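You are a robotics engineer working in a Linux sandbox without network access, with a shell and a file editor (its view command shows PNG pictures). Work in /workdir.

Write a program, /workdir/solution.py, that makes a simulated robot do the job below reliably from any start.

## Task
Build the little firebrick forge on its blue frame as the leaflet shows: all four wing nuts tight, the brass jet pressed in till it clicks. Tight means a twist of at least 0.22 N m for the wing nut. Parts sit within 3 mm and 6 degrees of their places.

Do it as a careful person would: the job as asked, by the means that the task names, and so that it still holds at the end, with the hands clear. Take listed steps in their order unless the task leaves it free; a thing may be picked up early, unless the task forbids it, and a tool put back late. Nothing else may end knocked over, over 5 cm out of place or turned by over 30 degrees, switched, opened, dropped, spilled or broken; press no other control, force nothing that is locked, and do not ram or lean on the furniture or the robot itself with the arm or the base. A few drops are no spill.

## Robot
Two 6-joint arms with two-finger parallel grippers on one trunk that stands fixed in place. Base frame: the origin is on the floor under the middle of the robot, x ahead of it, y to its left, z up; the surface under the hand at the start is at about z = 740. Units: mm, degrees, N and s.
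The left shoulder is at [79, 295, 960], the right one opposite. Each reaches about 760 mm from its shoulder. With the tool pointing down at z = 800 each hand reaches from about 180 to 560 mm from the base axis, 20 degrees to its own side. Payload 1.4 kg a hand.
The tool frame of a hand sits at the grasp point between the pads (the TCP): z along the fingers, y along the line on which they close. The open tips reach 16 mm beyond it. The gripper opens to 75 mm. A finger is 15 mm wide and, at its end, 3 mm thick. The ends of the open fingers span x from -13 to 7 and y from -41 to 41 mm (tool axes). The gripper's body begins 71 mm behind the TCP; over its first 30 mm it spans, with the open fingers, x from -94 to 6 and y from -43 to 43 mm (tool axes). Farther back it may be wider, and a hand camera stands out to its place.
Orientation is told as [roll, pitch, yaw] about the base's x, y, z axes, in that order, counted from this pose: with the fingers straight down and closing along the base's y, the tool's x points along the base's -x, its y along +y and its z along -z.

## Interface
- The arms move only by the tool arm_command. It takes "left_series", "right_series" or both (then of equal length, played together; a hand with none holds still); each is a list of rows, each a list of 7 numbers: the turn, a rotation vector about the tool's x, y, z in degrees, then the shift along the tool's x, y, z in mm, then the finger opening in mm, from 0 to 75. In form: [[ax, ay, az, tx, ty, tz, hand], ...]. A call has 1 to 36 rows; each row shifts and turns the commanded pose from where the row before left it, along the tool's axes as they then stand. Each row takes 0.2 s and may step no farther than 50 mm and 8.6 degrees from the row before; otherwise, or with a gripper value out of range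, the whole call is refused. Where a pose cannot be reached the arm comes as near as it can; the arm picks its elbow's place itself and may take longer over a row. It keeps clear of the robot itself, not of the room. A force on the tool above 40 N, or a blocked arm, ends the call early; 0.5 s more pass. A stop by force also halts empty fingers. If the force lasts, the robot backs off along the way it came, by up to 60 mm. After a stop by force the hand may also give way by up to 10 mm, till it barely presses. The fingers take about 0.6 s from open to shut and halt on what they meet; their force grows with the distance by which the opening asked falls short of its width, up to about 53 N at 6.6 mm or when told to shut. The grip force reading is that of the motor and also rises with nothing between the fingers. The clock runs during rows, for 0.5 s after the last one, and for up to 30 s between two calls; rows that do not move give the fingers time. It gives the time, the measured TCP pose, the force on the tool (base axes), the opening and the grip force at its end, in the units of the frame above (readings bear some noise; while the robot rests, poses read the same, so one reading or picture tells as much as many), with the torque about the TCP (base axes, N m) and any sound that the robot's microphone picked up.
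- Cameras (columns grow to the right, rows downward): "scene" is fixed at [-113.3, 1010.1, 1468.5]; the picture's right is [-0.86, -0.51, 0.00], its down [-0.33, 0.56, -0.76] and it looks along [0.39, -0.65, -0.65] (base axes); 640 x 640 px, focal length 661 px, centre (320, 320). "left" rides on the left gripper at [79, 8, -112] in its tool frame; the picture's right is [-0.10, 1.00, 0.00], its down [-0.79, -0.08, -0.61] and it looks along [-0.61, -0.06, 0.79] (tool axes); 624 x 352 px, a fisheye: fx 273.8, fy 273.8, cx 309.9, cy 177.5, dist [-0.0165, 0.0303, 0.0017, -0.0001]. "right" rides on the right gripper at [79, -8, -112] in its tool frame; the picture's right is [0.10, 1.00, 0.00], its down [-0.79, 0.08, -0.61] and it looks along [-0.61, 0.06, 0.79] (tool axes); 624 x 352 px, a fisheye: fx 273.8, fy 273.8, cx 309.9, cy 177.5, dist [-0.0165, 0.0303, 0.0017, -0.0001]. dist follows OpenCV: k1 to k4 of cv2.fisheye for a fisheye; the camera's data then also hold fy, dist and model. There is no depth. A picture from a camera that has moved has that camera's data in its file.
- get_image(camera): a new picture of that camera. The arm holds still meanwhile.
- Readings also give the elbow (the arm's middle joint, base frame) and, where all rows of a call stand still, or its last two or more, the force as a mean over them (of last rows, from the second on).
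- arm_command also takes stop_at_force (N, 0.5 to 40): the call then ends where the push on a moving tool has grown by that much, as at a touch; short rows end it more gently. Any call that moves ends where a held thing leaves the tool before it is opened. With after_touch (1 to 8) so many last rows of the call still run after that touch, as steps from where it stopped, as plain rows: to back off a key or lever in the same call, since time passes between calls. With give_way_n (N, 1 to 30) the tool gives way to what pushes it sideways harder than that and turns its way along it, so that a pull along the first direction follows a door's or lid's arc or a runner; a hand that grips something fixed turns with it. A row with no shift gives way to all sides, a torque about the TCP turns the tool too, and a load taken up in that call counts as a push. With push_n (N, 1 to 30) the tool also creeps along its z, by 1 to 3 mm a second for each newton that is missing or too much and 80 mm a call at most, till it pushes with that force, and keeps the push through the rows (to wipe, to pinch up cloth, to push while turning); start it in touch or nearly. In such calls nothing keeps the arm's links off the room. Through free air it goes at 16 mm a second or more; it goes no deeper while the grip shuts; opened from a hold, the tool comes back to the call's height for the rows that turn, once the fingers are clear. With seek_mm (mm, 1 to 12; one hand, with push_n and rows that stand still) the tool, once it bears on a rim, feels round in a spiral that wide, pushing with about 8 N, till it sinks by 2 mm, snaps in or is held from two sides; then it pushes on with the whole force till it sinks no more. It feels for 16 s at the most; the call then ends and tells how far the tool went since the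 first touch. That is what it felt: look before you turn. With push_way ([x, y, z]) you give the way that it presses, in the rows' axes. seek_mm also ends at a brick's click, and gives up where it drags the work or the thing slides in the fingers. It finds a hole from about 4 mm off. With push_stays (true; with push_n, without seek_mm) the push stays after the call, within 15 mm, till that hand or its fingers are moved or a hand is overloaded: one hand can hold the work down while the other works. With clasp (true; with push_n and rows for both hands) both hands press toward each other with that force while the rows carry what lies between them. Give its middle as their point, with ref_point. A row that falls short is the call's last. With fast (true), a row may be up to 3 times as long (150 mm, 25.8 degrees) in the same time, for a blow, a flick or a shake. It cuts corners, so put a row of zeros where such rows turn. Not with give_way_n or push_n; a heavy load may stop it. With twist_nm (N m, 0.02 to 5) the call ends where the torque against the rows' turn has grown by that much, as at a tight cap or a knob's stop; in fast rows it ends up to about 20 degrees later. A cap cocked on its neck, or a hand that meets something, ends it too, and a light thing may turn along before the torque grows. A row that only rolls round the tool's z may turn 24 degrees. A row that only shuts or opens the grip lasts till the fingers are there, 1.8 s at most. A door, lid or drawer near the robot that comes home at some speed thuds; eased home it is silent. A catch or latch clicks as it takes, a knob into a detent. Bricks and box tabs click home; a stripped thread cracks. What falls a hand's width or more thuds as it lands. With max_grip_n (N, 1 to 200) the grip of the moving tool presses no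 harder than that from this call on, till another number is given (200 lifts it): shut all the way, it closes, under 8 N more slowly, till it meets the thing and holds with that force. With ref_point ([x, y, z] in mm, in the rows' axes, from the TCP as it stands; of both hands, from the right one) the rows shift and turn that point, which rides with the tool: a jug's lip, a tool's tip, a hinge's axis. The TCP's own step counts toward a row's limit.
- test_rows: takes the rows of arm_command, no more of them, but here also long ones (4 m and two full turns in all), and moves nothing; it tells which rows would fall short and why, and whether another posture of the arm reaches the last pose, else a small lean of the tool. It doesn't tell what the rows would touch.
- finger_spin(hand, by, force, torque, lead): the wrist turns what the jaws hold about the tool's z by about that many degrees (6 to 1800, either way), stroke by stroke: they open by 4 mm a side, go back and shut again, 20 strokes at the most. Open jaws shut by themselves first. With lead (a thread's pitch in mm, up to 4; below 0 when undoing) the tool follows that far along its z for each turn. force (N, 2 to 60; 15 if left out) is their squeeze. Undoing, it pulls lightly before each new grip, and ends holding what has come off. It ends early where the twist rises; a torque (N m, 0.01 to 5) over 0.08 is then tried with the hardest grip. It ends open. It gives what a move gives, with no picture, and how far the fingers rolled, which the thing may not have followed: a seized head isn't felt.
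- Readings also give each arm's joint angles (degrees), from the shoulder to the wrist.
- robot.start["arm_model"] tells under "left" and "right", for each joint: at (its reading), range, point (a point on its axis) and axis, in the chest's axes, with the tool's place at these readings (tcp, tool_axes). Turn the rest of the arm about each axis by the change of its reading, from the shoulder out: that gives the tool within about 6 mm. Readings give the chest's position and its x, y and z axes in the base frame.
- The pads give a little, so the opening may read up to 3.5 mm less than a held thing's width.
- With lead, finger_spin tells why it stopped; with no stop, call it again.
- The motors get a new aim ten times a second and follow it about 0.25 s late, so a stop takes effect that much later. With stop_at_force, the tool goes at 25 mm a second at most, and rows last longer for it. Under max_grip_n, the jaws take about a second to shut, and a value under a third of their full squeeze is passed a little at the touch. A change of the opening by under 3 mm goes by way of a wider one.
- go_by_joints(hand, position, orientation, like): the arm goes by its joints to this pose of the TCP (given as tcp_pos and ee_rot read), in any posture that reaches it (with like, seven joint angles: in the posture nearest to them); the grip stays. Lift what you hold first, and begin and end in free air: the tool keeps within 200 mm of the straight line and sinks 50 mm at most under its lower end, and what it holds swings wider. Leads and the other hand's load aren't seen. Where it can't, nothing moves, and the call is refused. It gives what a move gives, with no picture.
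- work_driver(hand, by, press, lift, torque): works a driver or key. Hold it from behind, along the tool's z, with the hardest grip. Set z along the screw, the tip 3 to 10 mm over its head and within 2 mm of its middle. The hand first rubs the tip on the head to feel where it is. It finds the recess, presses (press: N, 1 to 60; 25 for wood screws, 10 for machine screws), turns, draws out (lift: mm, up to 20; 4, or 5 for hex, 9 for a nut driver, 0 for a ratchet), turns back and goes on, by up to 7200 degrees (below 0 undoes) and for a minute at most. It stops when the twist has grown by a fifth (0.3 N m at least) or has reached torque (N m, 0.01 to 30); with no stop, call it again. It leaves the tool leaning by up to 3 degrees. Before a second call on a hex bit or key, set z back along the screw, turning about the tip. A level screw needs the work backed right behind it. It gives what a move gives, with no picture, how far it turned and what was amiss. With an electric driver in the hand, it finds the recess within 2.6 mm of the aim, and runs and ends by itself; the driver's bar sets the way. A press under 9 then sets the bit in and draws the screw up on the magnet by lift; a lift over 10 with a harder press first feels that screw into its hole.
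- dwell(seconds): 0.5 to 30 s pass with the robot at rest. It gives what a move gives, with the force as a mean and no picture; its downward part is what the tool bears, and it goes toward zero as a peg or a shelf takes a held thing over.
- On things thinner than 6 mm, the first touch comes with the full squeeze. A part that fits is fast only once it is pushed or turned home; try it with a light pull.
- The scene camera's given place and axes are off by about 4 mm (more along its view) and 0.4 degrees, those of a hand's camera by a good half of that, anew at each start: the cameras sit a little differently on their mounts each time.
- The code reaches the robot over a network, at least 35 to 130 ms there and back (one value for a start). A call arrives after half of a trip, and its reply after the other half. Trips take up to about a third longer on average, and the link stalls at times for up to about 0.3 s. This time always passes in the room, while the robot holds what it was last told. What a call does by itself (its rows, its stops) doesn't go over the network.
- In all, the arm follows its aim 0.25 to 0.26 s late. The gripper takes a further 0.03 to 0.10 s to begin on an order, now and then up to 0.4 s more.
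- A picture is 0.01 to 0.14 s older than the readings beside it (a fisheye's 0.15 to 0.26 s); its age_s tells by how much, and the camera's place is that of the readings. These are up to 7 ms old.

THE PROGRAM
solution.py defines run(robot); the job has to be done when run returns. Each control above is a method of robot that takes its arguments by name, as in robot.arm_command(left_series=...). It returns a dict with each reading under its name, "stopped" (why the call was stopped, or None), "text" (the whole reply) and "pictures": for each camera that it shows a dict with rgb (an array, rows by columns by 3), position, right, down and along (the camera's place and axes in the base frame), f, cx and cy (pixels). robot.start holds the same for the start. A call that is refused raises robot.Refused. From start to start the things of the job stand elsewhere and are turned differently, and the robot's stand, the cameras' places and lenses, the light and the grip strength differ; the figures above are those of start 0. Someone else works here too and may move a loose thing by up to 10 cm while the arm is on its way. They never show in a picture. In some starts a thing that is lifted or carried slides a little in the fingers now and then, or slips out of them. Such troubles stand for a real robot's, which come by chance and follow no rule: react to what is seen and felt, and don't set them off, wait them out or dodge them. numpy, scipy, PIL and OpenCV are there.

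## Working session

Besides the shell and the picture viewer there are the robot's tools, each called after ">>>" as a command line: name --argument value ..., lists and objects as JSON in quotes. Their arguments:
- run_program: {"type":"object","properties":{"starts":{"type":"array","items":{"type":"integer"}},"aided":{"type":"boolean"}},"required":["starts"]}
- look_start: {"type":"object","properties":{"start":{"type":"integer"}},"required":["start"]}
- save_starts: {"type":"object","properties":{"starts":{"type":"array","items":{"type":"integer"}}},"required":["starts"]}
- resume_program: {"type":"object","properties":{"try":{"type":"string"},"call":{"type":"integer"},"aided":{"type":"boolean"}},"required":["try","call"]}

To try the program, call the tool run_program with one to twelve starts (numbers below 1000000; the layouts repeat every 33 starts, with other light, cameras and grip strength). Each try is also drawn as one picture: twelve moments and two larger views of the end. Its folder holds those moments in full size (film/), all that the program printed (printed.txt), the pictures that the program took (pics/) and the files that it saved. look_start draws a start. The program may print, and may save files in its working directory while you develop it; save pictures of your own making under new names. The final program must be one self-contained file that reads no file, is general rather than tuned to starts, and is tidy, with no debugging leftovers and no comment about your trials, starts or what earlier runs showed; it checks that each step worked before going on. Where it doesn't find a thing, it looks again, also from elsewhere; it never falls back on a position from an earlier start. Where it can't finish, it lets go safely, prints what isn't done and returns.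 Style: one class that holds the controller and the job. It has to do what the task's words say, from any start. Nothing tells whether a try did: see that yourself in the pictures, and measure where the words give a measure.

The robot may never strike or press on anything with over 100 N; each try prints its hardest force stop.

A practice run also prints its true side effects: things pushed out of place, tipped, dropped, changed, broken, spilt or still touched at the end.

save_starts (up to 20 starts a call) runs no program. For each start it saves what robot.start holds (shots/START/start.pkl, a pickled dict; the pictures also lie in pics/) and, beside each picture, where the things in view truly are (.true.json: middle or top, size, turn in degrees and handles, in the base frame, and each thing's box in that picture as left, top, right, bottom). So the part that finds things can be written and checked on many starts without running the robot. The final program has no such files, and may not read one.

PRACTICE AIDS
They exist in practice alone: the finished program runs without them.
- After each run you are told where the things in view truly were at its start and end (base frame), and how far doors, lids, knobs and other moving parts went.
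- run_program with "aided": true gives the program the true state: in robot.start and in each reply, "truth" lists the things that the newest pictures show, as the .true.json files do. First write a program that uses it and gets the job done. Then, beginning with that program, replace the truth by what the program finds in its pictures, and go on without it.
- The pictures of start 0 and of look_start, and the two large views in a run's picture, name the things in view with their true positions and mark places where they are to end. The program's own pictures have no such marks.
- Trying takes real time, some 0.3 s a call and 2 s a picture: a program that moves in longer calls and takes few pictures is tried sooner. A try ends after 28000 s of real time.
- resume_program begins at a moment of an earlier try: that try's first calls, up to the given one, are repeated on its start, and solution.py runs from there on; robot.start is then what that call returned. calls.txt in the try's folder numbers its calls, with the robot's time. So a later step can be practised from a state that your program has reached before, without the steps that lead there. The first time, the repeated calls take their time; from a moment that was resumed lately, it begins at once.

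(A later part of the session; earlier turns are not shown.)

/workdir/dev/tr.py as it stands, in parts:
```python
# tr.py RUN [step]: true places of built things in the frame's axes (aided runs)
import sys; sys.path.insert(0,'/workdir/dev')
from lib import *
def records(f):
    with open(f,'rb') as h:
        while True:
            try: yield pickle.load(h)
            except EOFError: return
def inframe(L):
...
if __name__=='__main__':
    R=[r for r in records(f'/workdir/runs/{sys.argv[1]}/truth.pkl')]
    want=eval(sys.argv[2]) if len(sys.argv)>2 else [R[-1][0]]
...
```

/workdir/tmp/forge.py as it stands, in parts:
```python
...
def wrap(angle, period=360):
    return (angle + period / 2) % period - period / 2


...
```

```bash
cd /workdir && cat > dev/tr2.py <<'E'
# tr2.py RUN: true path of each built thing (frame axes), printed when it changes by >= 2 mm/deg
import sys; sys.path.insert(0,'/workdir/dev')
from tr import *
tracks={}; F=[]
first=int(sys.argv[2]) if len(sys.argv)>2 else 0
for n,t,L in records(f'/workdir/runs/{sys.argv[1]}/truth.pkl'):
    r=n>=first and inframe(L)
    if not r: continue
    v=np.r_[r[0],r[1]]
    if not F or np.abs(v-F[-1][1]).max()>=2: F.append((n,v))
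    for z,k,x,y,a,ti in r[2]:
        key=(k,int(round(x/55)),int(round(y/55)),0 if k=='nut' else round(z/16))
        tracks.setdefault(key,[]).append((n,np.array([x,y,z,a if k in('flat','bored','long','short','bar','nut') else ti or 0])))
print('frame',' '.join('%d:%s'%(n,v.astype(int).tolist()) for n,v in F))
end=max(v[-1][0] for v in tracks.values())
for key,v in tracks.items():
    if len(v)<8 or (len(sys.argv)>3 and key[0] not in sys.argv[3]): continue
    if key[0]=='nut': v=[x for x in v if x[1][2]<=161]
    if not v: continue
    o=[v[0]]
    for x in v[1:]:
        if np.abs(wrap(x[1]-o[-1][1],180)).max()>=2 or x is v[-1]: o.append(x)
    if v[-1][0]>end-300: print(key[0],' '.join('%d:%s'%(n,str(p.tolist()).replace(' ','')) for n,p in o[-7:]))
E
for s in 110 105 127; do python dev/tr2.py 047_start$s 100; done
```

```text
frame 100:[363, 11, -177]
flat 118:[1,53,38,0] 120:[1,55,38,0] 122:[1,55,36,0] 1075:[0,55,36,0]
flat 140:[0,-11,37,0] 186:[1,-5,36,1] 188:[1,-2,36,1] 1075:[0,-1,36,1]
flat 178:[1,-76,36,0] 180:[0,-71,36,1] 182:[0,-68,36,2] 184:[1,-65,36,0] 186:[0,-59,36,1] 188:[0,-57,36,1] 1075:[0,-56,36,1]
long 236:[58,1,86,0] 238:[55,-2,81,0] 240:[57,-1,81,0] 323:[54,0,82,0] 325:[56,1,81,-1] 327:[58,1,80,-1] 1075:[58,1,81,-1]
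long 288:[-54,1,85,1] 290:[-56,-2,81,0] 294:[-55,0,81,0] 1075:[-55,0,80,1]
short 329:[1,62,80,1] 337:[-2,61,80,0] 341:[1,62,80,-1] 345:[-1,62,80,0] 722:[0,64,80,0] 1075:[0,64,80,0]
flat 384:[0,56,132,0] 385:[0,55,125,0] 1075:[-1,55,125,1]
bored 420:[0,-14,132,0] 421:[-1,-13,125,0] 434:[0,-8,125,1] 436:[0,-4,125,2] 440:[0,-2,125,2] 479:[0,0,125,1] 1075:[0,0,125,1]
flat 458:[1,-71,130,0] 459:[-1,-70,125,0] 473:[1,-65,125,1] 475:[0,-62,125,2] 477:[0,-59,125,2] 481:[0,-56,125,2] 1075:[-1,-55,125,1]
bar 501:[1,55,146,0] 558:[-1,55,146,-1] 1075:[-1,55,146,-1]
bar 520:[1,-56,146,0] 700:[0,-54,146,0] 1075:[1,-55,146,-1]
nut 675:[82,55,159,14] 678:[82,55,159,12] 686:[82,55,159,9] 698:[82,55,159,7] 699:[82,55,159,-3] 700:[82,55,159,71] 877:[82,55,159,71]
nut 704:[-81,55,160,41] 706:[-81,55,160,38] 707:[-81,55,160,32] 708:[-81,55,159,24] 709:[-81,55,159,18] 710:[-81,55,159,10] 1058:[-81,55,159,11]
nut 831:[82,-54,160,57] 879:[82,-54,160,59] 945:[82,-54,160,52] 947:[82,-54,160,50] 948:[82,-54,160,43] 949:[82,-54,160,37] 1075:[82,-55,160,37]
nozzle 975:[5,5,164,2] 977:[4,3,164,1] 981:[2,3,163,1] 982:[2,3,163,1]
nozzle 983:[2,2,140,0] 1075:[2,2,140,0]
pipe 1003:[3,2,186,0] 1022:[1,1,186,4] 1036:[3,3,186,2] 1038:[2,2,185,0] 1075:[2,2,185,0]
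bell 1019:[7,5,264,2] 1022:[4,3,253,1] 1030:[2,3,253,1] 1035:[2,2,253,1]
bell 1036:[4,4,244,1] 1038:[2,2,235,0] 1075:[2,2,235,0]
frame 100:[399, 8, -89]
flat 100:[-1,54,37,0] 189:[-1,56,36,0] 1087:[-1,55,36,0]
flat 121:[-1,-12,38,0] 124:[-1,-12,36,0] 164:[-1,-4,36,0] 168:[-1,0,36,0] 1087:[-1,0,36,0]
flat 156:[-1,-76,36,0] 158:[0,-73,36,0] 160:[0,-68,36,-1] 162:[-1,-66,36,0] 164:[0,-59,36,0] 168:[0,-55,36,0] 1087:[0,-55,36,0]
long 186:[56,-3,86,0] 189:[56,0,81,0] 1087:[56,0,80,0]
long 210:[-53,-3,87,0] 212:[-55,-1,81,0] 214:[-57,-1,81,1] 1087:[-57,-1,80,0]
short 240:[0,63,80,1] 939:[0,63,80,1]
flat 261:[-2,54,132,1] 262:[-2,53,125,0] 264:[-1,56,125,0] 1087:[0,56,125,-1]
bored 279:[-2,-12,125,1] 295:[-1,-10,125,0] 297:[-1,-7,125,0] 299:[-1,-4,125,0] 303:[-1,-2,125,-1] 348:[-1,0,125,-1] 1087:[-2,0,125,-1]
flat 330:[1,-75,132,0] 331:[-1,-70,125,0] 346:[-1,-66,125,0] 348:[-1,-62,125,0] 350:[-1,-58,125,-1] 356:[-1,-55,125,-1] 1087:[-2,-55,125,-1]
bar 401:[0,55,146,0] 465:[-2,56,146,0] 501:[-2,54,146,0] 1087:[-2,54,146,0]
bar 422:[1,-56,146,0] 766:[-1,-55,146,0] 1087:[-1,-56,146,0]
nut 523:[81,56,159,-53] 668:[81,56,159,-51] 669:[81,56,159,-55] 671:[81,56,159,-60] 672:[81,56,159,-65] 1087:[81,56,159,-65]
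nut 961:[-82,54,159,-29] 1045:[-82,54,159,-29]
nut 925:[-82,-56,159,61] 926:[-82,-56,159,54] 927:[-82,-56,159,47] 944:[-82,-56,159,45] 945:[-82,-56,159,43] 953:[-82,-56,159,40] 1087:[-82,-56,159,40]
nozzle 987:[-2,0,140,1] 1087:[-2,0,140,0]
pipe 1004:[-1,0,198,1] 1006:[-1,-1,186,1] 1050:[-4,3,186,5] 1052:[-1,-1,186,3] 1055:[-2,1,185,0] 1087:[-2,1,185,0]
bell 1052:[0,-3,238,2] 1055:[-1,1,235,0] 1072:[-1,-1,235,1] 1074:[-1,1,235,0] 1087:[-1,0,235,0]
frame 100:[393, -13, -91]
flat 114:[-1,54,38,0] 116:[-1,54,36,0] 1062:[-2,55,36,0]
flat 129:[-1,-15,37,0] 131:[-1,-13,37,0] 171:[-1,-10,36,0] 173:[-1,-4,36,-1] 179:[0,-2,36,-1] 1062:[-1,-1,36,-1]
flat 165:[-1,-75,36,0] 167:[0,-72,36,0] 169:[1,-69,36,0] 171:[1,-65,36,0] 173:[1,-59,36,-1] 179:[1,-57,36,-1] 1062:[0,-56,36,-1]
long 201:[57,-2,86,0] 202:[55,1,81,0] 541:[57,0,80,0] 1062:[56,0,80,0]
long 222:[-53,-4,85,0] 223:[-55,-1,86,0] 224:[-56,-1,81,0] 1062:[-57,-1,80,0]
short 241:[1,62,80,0] 844:[0,62,80,0]
flat 289:[2,53,133,0] 291:[-1,55,125,0] 293:[1,54,125,0] 510:[0,56,125,0] 1062:[0,55,125,0]
bored 311:[0,-15,136,0] 312:[0,-14,125,0] 325:[0,-10,125,-1] 327:[0,-5,125,-1] 331:[1,-3,125,-1] 341:[0,0,125,0] 1062:[0,-1,125,0]
flat 358:[3,-70,125,0] 362:[1,-70,125,0] 375:[0,-66,125,-1] 377:[1,-62,125,-1] 379:[1,-59,125,-1] 383:[1,-57,125,-1] 1062:[0,-57,125,-1]
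bar 408:[-1,54,146,0] 1062:[-2,54,146,0]
bar 428:[0,-55,146,0] 1062:[-1,-55,146,0]
nut 593:[-81,55,161,-28] 605:[-81,55,159,-21] 609:[-81,55,159,-70] 612:[-81,55,159,-77] 613:[-81,55,159,-84] 1062:[-82,55,159,-83]
nut 860:[81,-56,160,4] 861:[81,-56,160,-3] 862:[81,-56,160,-9] 863:[81,-56,160,-16] 864:[81,-56,160,-21] 865:[81,-56,160,-24] 1062:[81,-56,160,-24]
nut 845:[-82,-55,159,32] 1060:[-82,-55,159,32]
nozzle 913:[0,-1,140,0] 1062:[0,-1,140,0]
pipe 932:[1,-1,185,1] 1062:[0,-1,185,0]
bell 949:[3,-2,238,1] 951:[0,-1,235,1] 1062:[0,-1,235,0]
```

```bash
cd /workdir; ls; wc -l src/*; cat dev/mk.py; cat dev/x_full.py
```

```text
dev
pics
runs
shots
solution.py
src
src_bak_038
src_bak_039
src_bak_047
start0
tmp
   219 src/a_geom.py
   166 src/b_shapes.py
   171 src/c_parts.py
   205 src/d_pictures.py
   274 src/e_filter.py
   227 src/f_find.py
   301 src/g_move.py
   129 src/h_plan.py
   284 src/i_handle.py
   455 src/j_job.py
  2431 total
# usage: mk.py script.py  -> solution.py = src + harness + script
import sys,glob
s=''.join(open(f).read() for f in sorted(glob.glob('/workdir/src/*.py')))+open('/workdir/dev/harness.py').read()+open(sys.argv[1]).read()
compile(s,'solution.py','exec'); open('/workdir/solution.py','w').write(s)
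LIMIT, SETBACKS, WATCH = 3600, 10, True
def run(robot):
    b=begin(robot); b.robot.limit=time.time()+LIMIT
    back=b.back_off; n=[0]
    def back_off():
        n[0]+=1
        if n[0]>SETBACKS: raise SystemError('setbacks')
        back()
    Dev.back_off=lambda s: back_off()
    if WATCH:
        def screw_down(s,nut,final):
            ForgeBuilder.screw_down(s,nut,final)
            s.robot.get_image(camera='scene')
            for _ in range(4): s.robot.dwell(seconds=4)
        Dev.screw_down=screw_down
    try:
        b.work(); b.checkpoint('end'); b.finish()
    except Exception as e:
        traceback.print_exc(file=b.robot.log); b.robot.log.flush(); print('CRASH',repr(e))
    b.robot.limit+=999; b.robot.get_image(camera='scene')
```

```bash
cd /workdir; cat src/j_job.py
```

```text
    # ------------------------------------------------------------ the job

    def cramped(self, site):
        """The parts that would be hard to get at once the forge stands at this site."""
        return [thing for thing in self.loose()
                if norm(self.where(thing)[:2, 3] - site[:2, 3]) < 270
                and not self.graspable(thing, but=self.things, more=[(FORGE, site)])]

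    def prepare_site(self):
        """Clears a site that both hands reach, and takes the frame there."""
        self.empty_hands()
        sweep, in_the_way = self.choose_site()
        self.trace('SITE', sweep[-1][:2, 3], heading(sweep[-1]), [t.kind for t in in_the_way])
        off, spin = self.misfit(self.frame, sweep[-1])
        if norm(off) > 15 or abs(spin[2]) > 12:
            waiting = sorted({*in_the_way, *self.cramped(sweep[-1])},
                             key=lambda thing: (-SHAPES[thing.kind].high[2], thing.slots[0]))
            room = [(FORGE, pose) for pose in sweep[::3]]
            for alone in (True, False):
                waiting = [thing for thing in waiting if not self.park(thing, room, alone=alone)]
            if not set(waiting) & set(in_the_way):
                self.move_frame(sweep[-1])
        for thing in self.cramped(self.where(self.frame)):
            self.park(thing)
        self.places = places(1 if self.where(self.frame)[0, 1] > 0 else -1)

    def move_frame(self, site):
        """Carries the frame to the site by two opposite studs."""
        tools, rise = self.stud_holds(site), shift(z=HOLDS['stud'].rise)
        self.checkpoint('frame')
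        for arm, go in zip(self.arms, (self.reach, lambda arm, goal: self.travel({arm: goal}))):
            arm.grip = arm.opening = 36
            go(arm, rise @ self.where(self.frame) @ tools[arm])
            if not self.observe(arm, self.frame, NUDGE):
                self.frame.misses += 2
                raise Setback('the frame is not where it was')
        self.carry(tools, self.where(self.frame), 0)
        for arm in self.arms:
            self.settle(arm, self.where(self.frame) @ tools[arm], 1.5, height=3, twist=3)
            arm.grip = 0
        self.play({arm: [arm.q + arm.lag] for arm in self.arms})
        self.trace('  grip', [arm.opening for arm in self.arms])
        start = self.where(self.frame)
        for goal, up, share in ((start, 14, .5), (site, 14, .5), (site, -2, .4), (site, 0, 0)):
            if min(arm.opening for arm in self.arms) < 4:
                break
            self.carry(tools, shift(z=up) @ goal, share)
        holder = max(self.arms, key=lambda arm: arm.opening)
        end = holder.tool @ inverse(tools[holder])
        self.put(self.frame, shift(*end[:2, 3], TABLE_Z) @ turn('z', heading(end)), 3 * SHOVE)
        for arm in self.arms:
            arm.grip, arm.burden = 36, 0.
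        self.play({arm: [arm.q] * 3 for arm in self.arms})
        self.play({arm: self.straight_rows(arm, rise @ arm.tool) for arm in self.arms})
        if not all([self.observe(arm, self.frame, NUDGE) for arm in self.arms]):
            self.frame.misses += 2
        self.trace('  frame off', *self.misfit(self.frame, site))
        if self.frame.misses > 1 or norm(self.misfit(self.frame, site)[0]) > 20:
            raise Setback('the frame did not get to its place')

    def carry(self, tools, pose, share):
        """Moves both hands to their holds on the frame at this pose, bearing a share of it."""
        count = max(len(line(arm.tool, pose @ tools[arm], 12.)) for arm in self.arms) + 3
        for arm in self.arms:
            arm.burden = share * SHAPES['frame'].weight
        self.play({arm: self.straight_rows(arm, pose @ tools[arm], 30., count) for arm in self.arms})
        self.trace('  carry', *[(arm.tool - pose @ tools[arm])[:3, 3] for arm in self.arms], [arm.opening for arm in self.arms])

    def support(self, kind):
        """The thing that a part of this kind is built onto."""
        return self.of_kind(RESTS_ON.get(kind, 'frame'))[0]

    def target(self, place, offset=(0, 0, 0)):
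        """Where the part of a place is to be set down, shifted in the frame's axes."""
        beside = [self.stray(brick)[1] for brick in self.layer(place)[-1:] if place.gap]
        pose = self.where(self.frame) @ shift(*offset) @ shift(y=place.gap + sum(beside)) @ place.pose
        if place.kind in RESTS_ON:
            below = self.support(place.kind)
            pose[:3, 3] = apply(self.where(below), SHAPES[below.kind].high * EZ) - place.depth * EZ
        return pose

    def stray(self, part):
        """How far a built part is off its place, in the frame's axes."""
        return (inverse(self.where(self.frame)) @ self.where(part) - self.built[part].pose)[:3, 3]

    def layer(self, place):
        return [part for part in self.built if self.built[part].pose[2, 3] == place.pose[2, 3]]

    def jog(self, kind):
        """Allows for the loose parts under a burner part having been jogged."""
        while kind in RESTS_ON:
            below, kind = self.support(kind), RESTS_ON[kind]
            below.doubt = NUDGE.copy() if kind == 'bored' else WOBBLE.copy()

    def peck(self, arm, place, aim, heights, force):
        """Lowers the held part at an aim in the frame's axes, and tells how far off it ends."""
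        self.jog(place.kind)
        self.sink(arm, self.where(self.frame) @ aim, heights, force)
        off, spin = self.misfit(arm.held, self.target(place))
        self.trace('  peck', heights[-1], (inverse(place.pose) @ aim)[:2, 3], '->', off, spin, self.strain(arm), 'ray', unit((self.where(arm.held) - self.views[-1].camera)[:3, 3]) @ self.target(place)[:3, :3])
        return off, spin

    def seat(self, arm, place):
        """Lowers the held part onto its place, aiming anew for as long as it lands beside it."""
        middle = inverse(self.where(self.frame)) @ self.target(place)
        trim, yaw, half, wild = np.zeros(2), 0., SHAPES[place.kind].high[0], 0
        for attempt in range(36):
            probe = bool(place.depth) * .3 * attempt ** .5 * turn('z', 137.5 * attempt)[:2, 0]
            aim = middle @ shift(*(trim + probe)) @ turn('z', yaw)
            off, spin = self.peck(arm, place, aim, [place.depth + 6, place.depth - 3], 1.5)
            trim = np.clip(trim - .6 * (off[:2] - probe), -6, 6)
            yaw = np.clip(yaw - .6 * spin[2], -2, 2)
            if 1.5 < off[2] < place.depth - 2 and norm(off[:2]) < 4.5:
                if place.kind == 'short':
                    aim = middle @ shift(*.3 * trim) @ turn('z', yaw)
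                off, spin = self.peck(arm, place, aim, [-2], 3)
            ends = np.abs(off) + half * DEG * np.abs(spin[[0, 2, 1]]) * (0, .6, 1)
            if ends[2] < min(.6 * place.depth or 4.5, 4.5) and all(
                    ends[:2] < place.slack + attempt / 12):
                return
            wild += norm(off[:2]) > 12 or norm(spin[:2]) > 8
            if wild > 3:
                break
        raise Setback(f'the {place.kind} does not go into its place')

    def click_in(self, arm, place):
        """Presses the jet in till it snaps, gripping it higher in case the fingers are in the way."""
        jet = arm.held
        for force in (5, 7, 10, 13):
            if force > 5 and not self.clicked:
                self.relax(arm)
                self.attach(jet, self.support('jet'))
                self.grip(arm, 28)
                self.glide(arm, shift(z=3) @ arm.tool)
                self.grip(arm, 0)
                self.attach(jet, arm)
            if not self.clicked:
                self.peck(arm, place, inverse(self.where(self.frame)) @ self.target(place), [-1], force)
        if not self.clicked:
            raise Setback('the jet does not click')

    def fit(self, place):
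        """Fetches the part for a place and puts it there."""
        way = course(*place.entry @ self.where(self.frame)[:3, :3].T)
        arm = self.fetch(place.kind, self.target(place), way)
        part, self.clicked = arm.held, False
        self.jog(place.kind)
        self.bring(arm, self.target(place), way)
        self.checkpoint('held ' + place.kind)
        for corner in place.entry[::-1] if len(place.entry) > 1 else ():
            self.hover(arm, self.target(place, corner), 0, 2.5, 4)
        self.seat(arm, place)
        if place.kind == 'jet':
            self.click_in(arm, place)
        self.release(arm, self.support(place.kind))
        self.jog(place.kind)
        for brick in self.layer(place) if place.kind in BRICKS else ():
            brick.doubt += NUDGE
        self.observe(arm)
        off, spin = self.misfit(part, self.target(place))
        self.trace('PUT', place.kind, off, spin, part.fit and part.fit.met)
        if abs(off[2]) > 4.5 or norm(spin[:2]) > 8:
            raise Setback(f'the {place.kind} did not stay in its place')
        self.level(part, self.target(place)[2, 3])
        if place.kind == 'bar':
            self.put(part, place.pose, spread(.5, .1, .1, .4), self.frame)
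        self.built[part] = place

    def push(self, brick, axis):
        """Pushes a brick home along an axis of the frame with the back of a finger, if it can."""
        hold, wall = HOLDS['push'], brick.kind == 'long'
        half, top = SHAPES[brick.kind].high[[axis - wall, 2]]
        sign, length = -np.sign(self.stray(brick)[axis]), abs(self.stray(brick)[axis])
        inward = sign * self.where(self.frame)[:3, axis]
        row = sorted(self.layer(self.built[brick]), key=lambda other: sign * other.pose[1, 3])
        row = row[row.index(brick):] if axis and not wall else [brick]
        way = course(-(length + 7) * inward, -(length + 7) * inward + hold.rise * EZ)
        end = (shift(*(length - half - 5) * inward + top * EZ) @ self.where(self.frame)
               @ shift(*brick.pose[:3, 3]) @ turn('z', 90 - 90 * axis) @ hold.headings)
        wanted = np.abs(apply(hold.poses, FINGERTIP[None])[:, 0, 0]) < (14 if wall else 34)
        plans = []
        for arm in self.arms:
            merit, tools = self.options(arm, 'push', end, way, 0, row, wanted)
            merit += 2 * hold.merits - norm((arm.tool - end[0])[:3, 3]) / 100
            plans.append((merit.max(), arm, tools[merit.argmax()]))
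        merit, arm, tool = max(plans, key=lambda plan: plan[0])
        self.trace('PUSH', brick.kind, axis, sign * length, arm.hand, merit, 'tilt %.0f' % (180 - lean(tool)), self.posture(arm, tool)[0])
        if merit == -np.inf:
            return False
        start, arm.grip, arm.opening = shift(*-(length + 7) * inward) @ tool, 0, 0
        self.reach(arm, way[-1] @ tool)
        self.observe(arm)
        self.glide(arm, start)
        self.settle(arm, start, 2, height=1.5, twist=1)
        self.shove(arm, row, half, axis, sign, shift(*5 * inward) @ start)
        self.glide(arm, shift(*-7 * inward) @ arm.tool, 6.)
        self.lift(arm, hold.rise)
        self.observe(arm, brick, NUDGE)
        self.trace('  row', *[self.stray(brick)[:2] for brick in row])
        return True

    def shove(self, arm, row, half, axis, sign, goal):
        """Edges the finger on, in steps that shrink as the row's first brick nears its place."""
        axes = self.where(self.frame)[:3, :3]
        inward, height, force = sign * axes[:, axis], goal[2, 3], 0.
        here, there = self.posture(arm, np.array([goal, shift(*10 * inward) @ goal]))[0]
        lead = .9 * np.clip(there - here, -FRICTION, FRICTION)
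        for _ in range(18):
            order = (self.order(arm, self.posture(arm, goal)[0]) + lead
                     + self.thrust(arm, goal[:3, 3], force * inward))
            self.play({arm: np.linspace(arm.q + arm.lag, order, 4)[1:]})
            front = sign * apply(inverse(self.where(self.frame)), arm.tool[:3, 3])[axis] + 4.3
            moving = 0
            for brick in row:
                driven = front + half - sign * brick.pose[axis, 3]
                brick.pose = shift(*sign * max(driven, 0) * np.eye(3)[axis]) @ brick.pose
                brick.doubt += NUDGE * (driven > -4)
                moving += driven > -2 and sign * self.stray(brick)[axis] < -3
                front = sign * brick.pose[axis, 3] + half - .5
            self.observe(arm)
            miss = -self.stray(row[0])
            self.trace('  pushed', (arm.tool - goal)[:3, 3] @ axes, '%.1f' % (arm.tool[2, 3] - height), *[self.stray(brick)[:2] for brick in row], wrap(heading(row[0].pose), 180))
            if sign * miss[axis] < .6 or norm((goal - arm.tool)[:3, 3]) > 20:
                return
            step = np.r_[np.clip(.4 * miss[:2], -.8, .8), .5 * (height - arm.tool[2, 3])]
            step[axis] = sign * np.clip(.6 * sign * miss[axis] - 1.5 * (not force), .8 * bool(force), 4.5)
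            goal, force = shift(*axes @ step) @ goal, max(moving, force, 1)

    def tidy(self, last):
        """Pushes the bricks of a layer home, and takes the last one up again if it is still off."""
        place = self.built[last]
        axes = {'flat': (1,) if place.depth else (0, 1), 'bored': (0, 1), 'long': (1,), 'short': ()}
        for limit in np.arange(1.4, 2.3, .15) + .4 * (last.kind == 'long'):
            faults = sorted(((abs(self.stray(brick)[axis]), brick, axis) for axis in axes[last.kind]
                             for brick in self.layer(place)), key=lambda fault: -fault[0])
            if not any(self.push(brick, axis) for size, brick, axis in faults if size > limit):
                break
        off = self.stray(last)[:2] * (1.4 if last.kind == 'long' else 1, 1)
        if norm(off) > min(2.3 + self.whim / 5, 2.8) and self.graspable(last):
            self.built.pop(last)
            raise Setback(f'the {last.kind} brick has to be set again')

    def wing_stroke(self, nut):
        """The hand that turns a nut best, and its poses through a stroke, in the frame's axes."""
        hold, plans = HOLDS['wings'], []
        tools = (shift(*self.built[nut].pose[:2, 3], BAR_TOP) @ hold.headings)[:, None] @ hold.poses
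        poses = self.where(self.frame) @ tools.reshape(-1, 4, 4)
        for arm in self.arms:
            low, high = (self.merits(arm, poses, way, hold.width, self.obstacles(arm, [nut], False),
                                     leeway=3).reshape(len(tools), -1)
                         for way in (course(4 * EZ), hold.way))
            for count in (25, 23, 21, 19, 17):
                spans = (np.arange(len(tools))[:, None] - np.arange(count)) % len(tools)
                merit = low[spans].min(1) + .1 * high[spans[:, count // 2]] + 3 * hold.merits + count
                first, tilt = np.unravel_index(merit.argmax(), merit.shape)
                plans.append((merit.max(), arm, tools[spans[first], tilt]))
        merit, arm, stroke = max(plans, key=lambda plan: plan[0])
        self.trace('TURN', arm.hand, merit, len(stroke), 'tilt %.0f' % (180 - lean(stroke[0])), *self.posture(arm, self.where(self.frame) @ stroke[[0, -1]])[0])
        if merit == -np.inf:
            raise Setback('no room to turn the nut')
        return arm, stroke

    def swing(self, arm, stroke, last, force=0., **options):
        """Turns the hand on to a pose of a stroke, pressing down on the way. Tells where it got."""
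        poses = self.where(self.frame) @ stroke
        first = (poses[:, :3, 1] @ arm.tool[:3, 1]).argmax()
        steps = np.r_[first, np.linspace(first, last, abs(last - first) + 1).round()].astype(int)
        path, tip = self.posture(arm, poses[steps])[0], apply(poses[0], FINGERTIP)
        orders = [self.order(arm, q) + joint_torques(arm.base, q, tip, -push * EZ) / STIFFNESS
                  for q, push in zip(path, np.minimum(np.abs(last - steps), force))]
        orders += .8 * np.clip(3 * np.gradient(path, axis=0), -FRICTION, FRICTION)
        if self.play({arm: eased(orders, 50, swing=24 if 'fast' in options else 8.2)}, **options):
            return last
        return min((poses[:, :3, 1] @ arm.tool[:3, 1]).argmax(), last - 1)

    def twist(self, arm):
        """The tightening torque about the upright, told by how far the last joint gives."""
        return self.strain(arm)[5] * STIFFNESS[5] / arm.tool[2, 2]

    def turn_nut(self, arm, nut, stroke, most=999):
        """Turns a nut stroke by stroke till it is tight, or by at most so many steps of a stroke.

        The closing fingers turn a free nut their way; any other is gripped as its wings stand.
        """
        end, free = len(stroke) - 1, False
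        for _ in range(26):
            high, twist = nut.pose[2, 3] > BAR_TOP + 5.5, 0.
            suits = np.abs(stroke[:, :3, 1] @ nut.pose[:3, 1])
            first = at = 0 if free else (suits >= min(suits.max(), .95)).argmax()
            self.swing(arm, stroke, first, fast=True)
            self.check_command(arm)
            self.grip(arm, 0, max_grip_n=20)
            if abs(arm.opening - 14) < 3:
                at = self.swing(arm, stroke, min(first + most, end), 3 * high,
                                twist_nm=.2 if most > 99 else 2, max_grip_n=20 if free else 200)
                twist = self.twist(arm)
                self.trace('  stroke', first, at, arm.opening, self.strain(arm), twist, apply(inverse(self.where(self.frame) @ stroke[at]) @ arm.tool, FINGERTIP) - FINGERTIP)
            while at < min(first + most, end) and abs(arm.opening - 14) < 3:
                at = self.swing(arm, stroke, at + 1, max_grip_n=200)
                twist = self.twist(arm)
                self.trace('  tighten', at, arm.opening, self.strain(arm), twist, self.reply[arm.hand + '_torque'][2])
                if not TIGHT / 2 < twist < TIGHT:
                    break
            held = abs(arm.opening - 14) < 3
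            free, most = held and at == end and twist < TIGHT / 2, most - held * (at - first)
            if not free:
                self.relax(arm)
            self.grip(arm, HOLDS['wings'].width, max_grip_n=200)
            if high or not free or most <= 0:
                self.sight_nut(arm, nut)
            if held and twist >= TIGHT or most <= 0:
                return
        raise Setback('the nut does not get tight')

    def screw_down(self, nut, final):
        """Runs a wing nut down its stud. Unless that is final, it is then eased off its seat."""
        hold, (arm, stroke) = HOLDS['wings'], self.wing_stroke(nut)
        middle = len(stroke) // 2
        self.checkpoint('screw')
        arm.grip = arm.opening = hold.width
        self.reach(arm, shift(z=hold.rise) @ self.where(self.frame) @ stroke[middle])
        self.observe(arm)
        self.glide(arm, self.where(self.frame) @ stroke[middle])
        self.sight_nut(arm, nut)
        self.turn_nut(arm, nut, stroke)
        seated = nut.pose[2, 3] < BAR_TOP + 3
        if not (final and seated):
            self.turn_nut(arm, nut, stroke[::-1], 10 if seated else 30)
        self.swing(arm, stroke, middle)
        self.lift(arm, hold.rise)
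        if not seated:
            raise Setback('the nut jams on its way down')
        self.built[nut].tight = final

    def sight_nut(self, arm, nut):
        """Sees how far down its stud a nut has got, and how its wings stand."""
        self.things.remove(nut)
        self.observe(arm)
        self.things.append(nut)
        poses = (shift(*self.built[nut].pose[:2, 3], BAR_TOP + np.array([[0], [3], [6]]))
                 @ turn('z', np.arange(0, 180, 22.5))).reshape(-1, 4, 4)
        self.put(nut, poses[0], PICTURE_NOISE, self.frame)
        fit = self.best_fit(self.views[-1], nut, poses, spread(.4, 1, .5, 10), .55, self.remember())
        self.trace('  nut', nut.pose[:3, 3], fit and fit.met)

    def build(self, place):
        if place not in self.built.values():
            self.fit(place)
        part = next(part for part in self.built if self.built[part] is place)
        if place.kind in BRICKS and place not in self.places[:2]:
            self.tidy(part)
        if place.kind == 'nut':
            # A bar that is clamped at one end only tips up, so its nuts are tightened together.
            pair = [nut for nut in self.layer(place) if nut.pose[1, 3] * part.pose[1, 3] > 0]
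            for nut in pair[::-1]:
                if not self.built[nut].tight:
                    self.screw_down(nut, len(pair) == 2)
        place.done = True
        self.trace('DONE', place.kind, self.stray(part))

    def find_lost(self):
        """Looks after the things that were missed in the pictures, and searches for those gone."""
        for thing in list(self.things):
            if thing.misses > 1 and thing not in self.built and thing.kind != 'leaflet':
                form = SHAPES[thing.kind]
                self.last_seen = apply(self.where(thing), form.centre)
                self.trace('LOST', thing.kind, thing.misses, self.last_seen)
                if thing.misses < 9:
                    thing.doubt += SHOVE
                    self.look_at(self.last_seen + form.high[2] / 2 * EZ, form.radius / 2)
                if thing.misses < 9 and thing.fit and thing.fit.good or thing is self.frame and self.built:
                    thing.misses = 0
                else:
                    self.things.remove(thing)
        for kind in SHAPES:
            if kind != 'rest':
                self.search(kind, self.last_seen)
        self.frame = self.of_kind('frame')[0]

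    def back_off(self):
        """Takes both hands into free air after a setback."""
        for arm in self.arms:
            arm.burden, arm.aim = 0., forward(arm.base, arm.q)
            self.anchor(arm)
            if not arm.held:
                self.grip(arm, arm.opening + 10 * (arm.grip < arm.opening - 3), max_grip_n=200)
            load = arm.held and (SHAPES[arm.held.kind], arm.held.pose)
            if self.clearance(arm, arm.tool[None], arm.opening, self.obstacles(arm), load)[0] < 12:
                self.lift(arm, 35)
            try:
                self.check_grip(arm)
            except Setback:
                pass
            self.observe(arm, arm.held, SLIP)

    def next_step(self):
        """The name of the first step that is still to do, and the step; or None."""
        if not self.surveyed:
            return 'finding the parts', self.survey
        if not self.places:
            return 'setting the frame up', self.prepare_site
        for number, place in enumerate(self.places, 1):
            if not place.done:
                return f'part {number}, {place.kind}', lambda: self.build(place)
        if not self.reviewed:
            return 'the last check', self.review
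        return None

    def review(self):
        """Looks the forge over, and pushes the loose brick under the burner home if need be."""
        bored = self.support('nozzle')
        for side in (1, -1):
            self.jog('jet')
            self.look_at(apply(self.where(bored), np.array([50. * side, 0, 34])), 20)
        for limit in (1.4, 1.8, 2.2):
            if abs(self.stray(bored)[0]) > limit:
                self.push(bored, 0)
        self.reviewed = True

    def work(self):
        """Does one step after another, each up to eight times."""
        setbacks = {}
        while self.next_step():
            name, step = self.next_step()
            self.checkpoint(name)
            self.whim = setbacks.get(name, 0)
            try:
                if self.whim and self.whim % 2 == 0:
                    self.empty_hands()
                if self.surveyed:
                    self.find_lost()
                step()
            except (Setback, self.robot.Refused) as trouble:
                print(f'{name}: {trouble}')
                self.trace('SETBACK', name, trouble)
                setbacks[name] = self.whim + 1
                self.back_off()
                if setbacks[name] == 8:
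                    return

    def finish(self):
        """Puts down what is held, takes the hands clear and tells what is not done."""
        for arm in self.arms:
            try:
                self.empty_hands()
                self.travel({arm: self.home(arm)})
            except (Setback, self.robot.Refused) as trouble:
                print(f'clearing the {arm.hand} hand: {trouble}')
        for part in self.built:
            self.trace('END', part.kind, self.stray(part), lean(self.where(part)), part.misses)
            if norm(self.stray(part)[:2]) > 3:
                print(f'Not done: a {part.kind} sits {norm(self.stray(part)[:2]):.1f} mm off its place.')
        print(f'Not done: {self.next_step()[0]}, and all after it.' if self.next_step()
              else 'All parts are in.')
```

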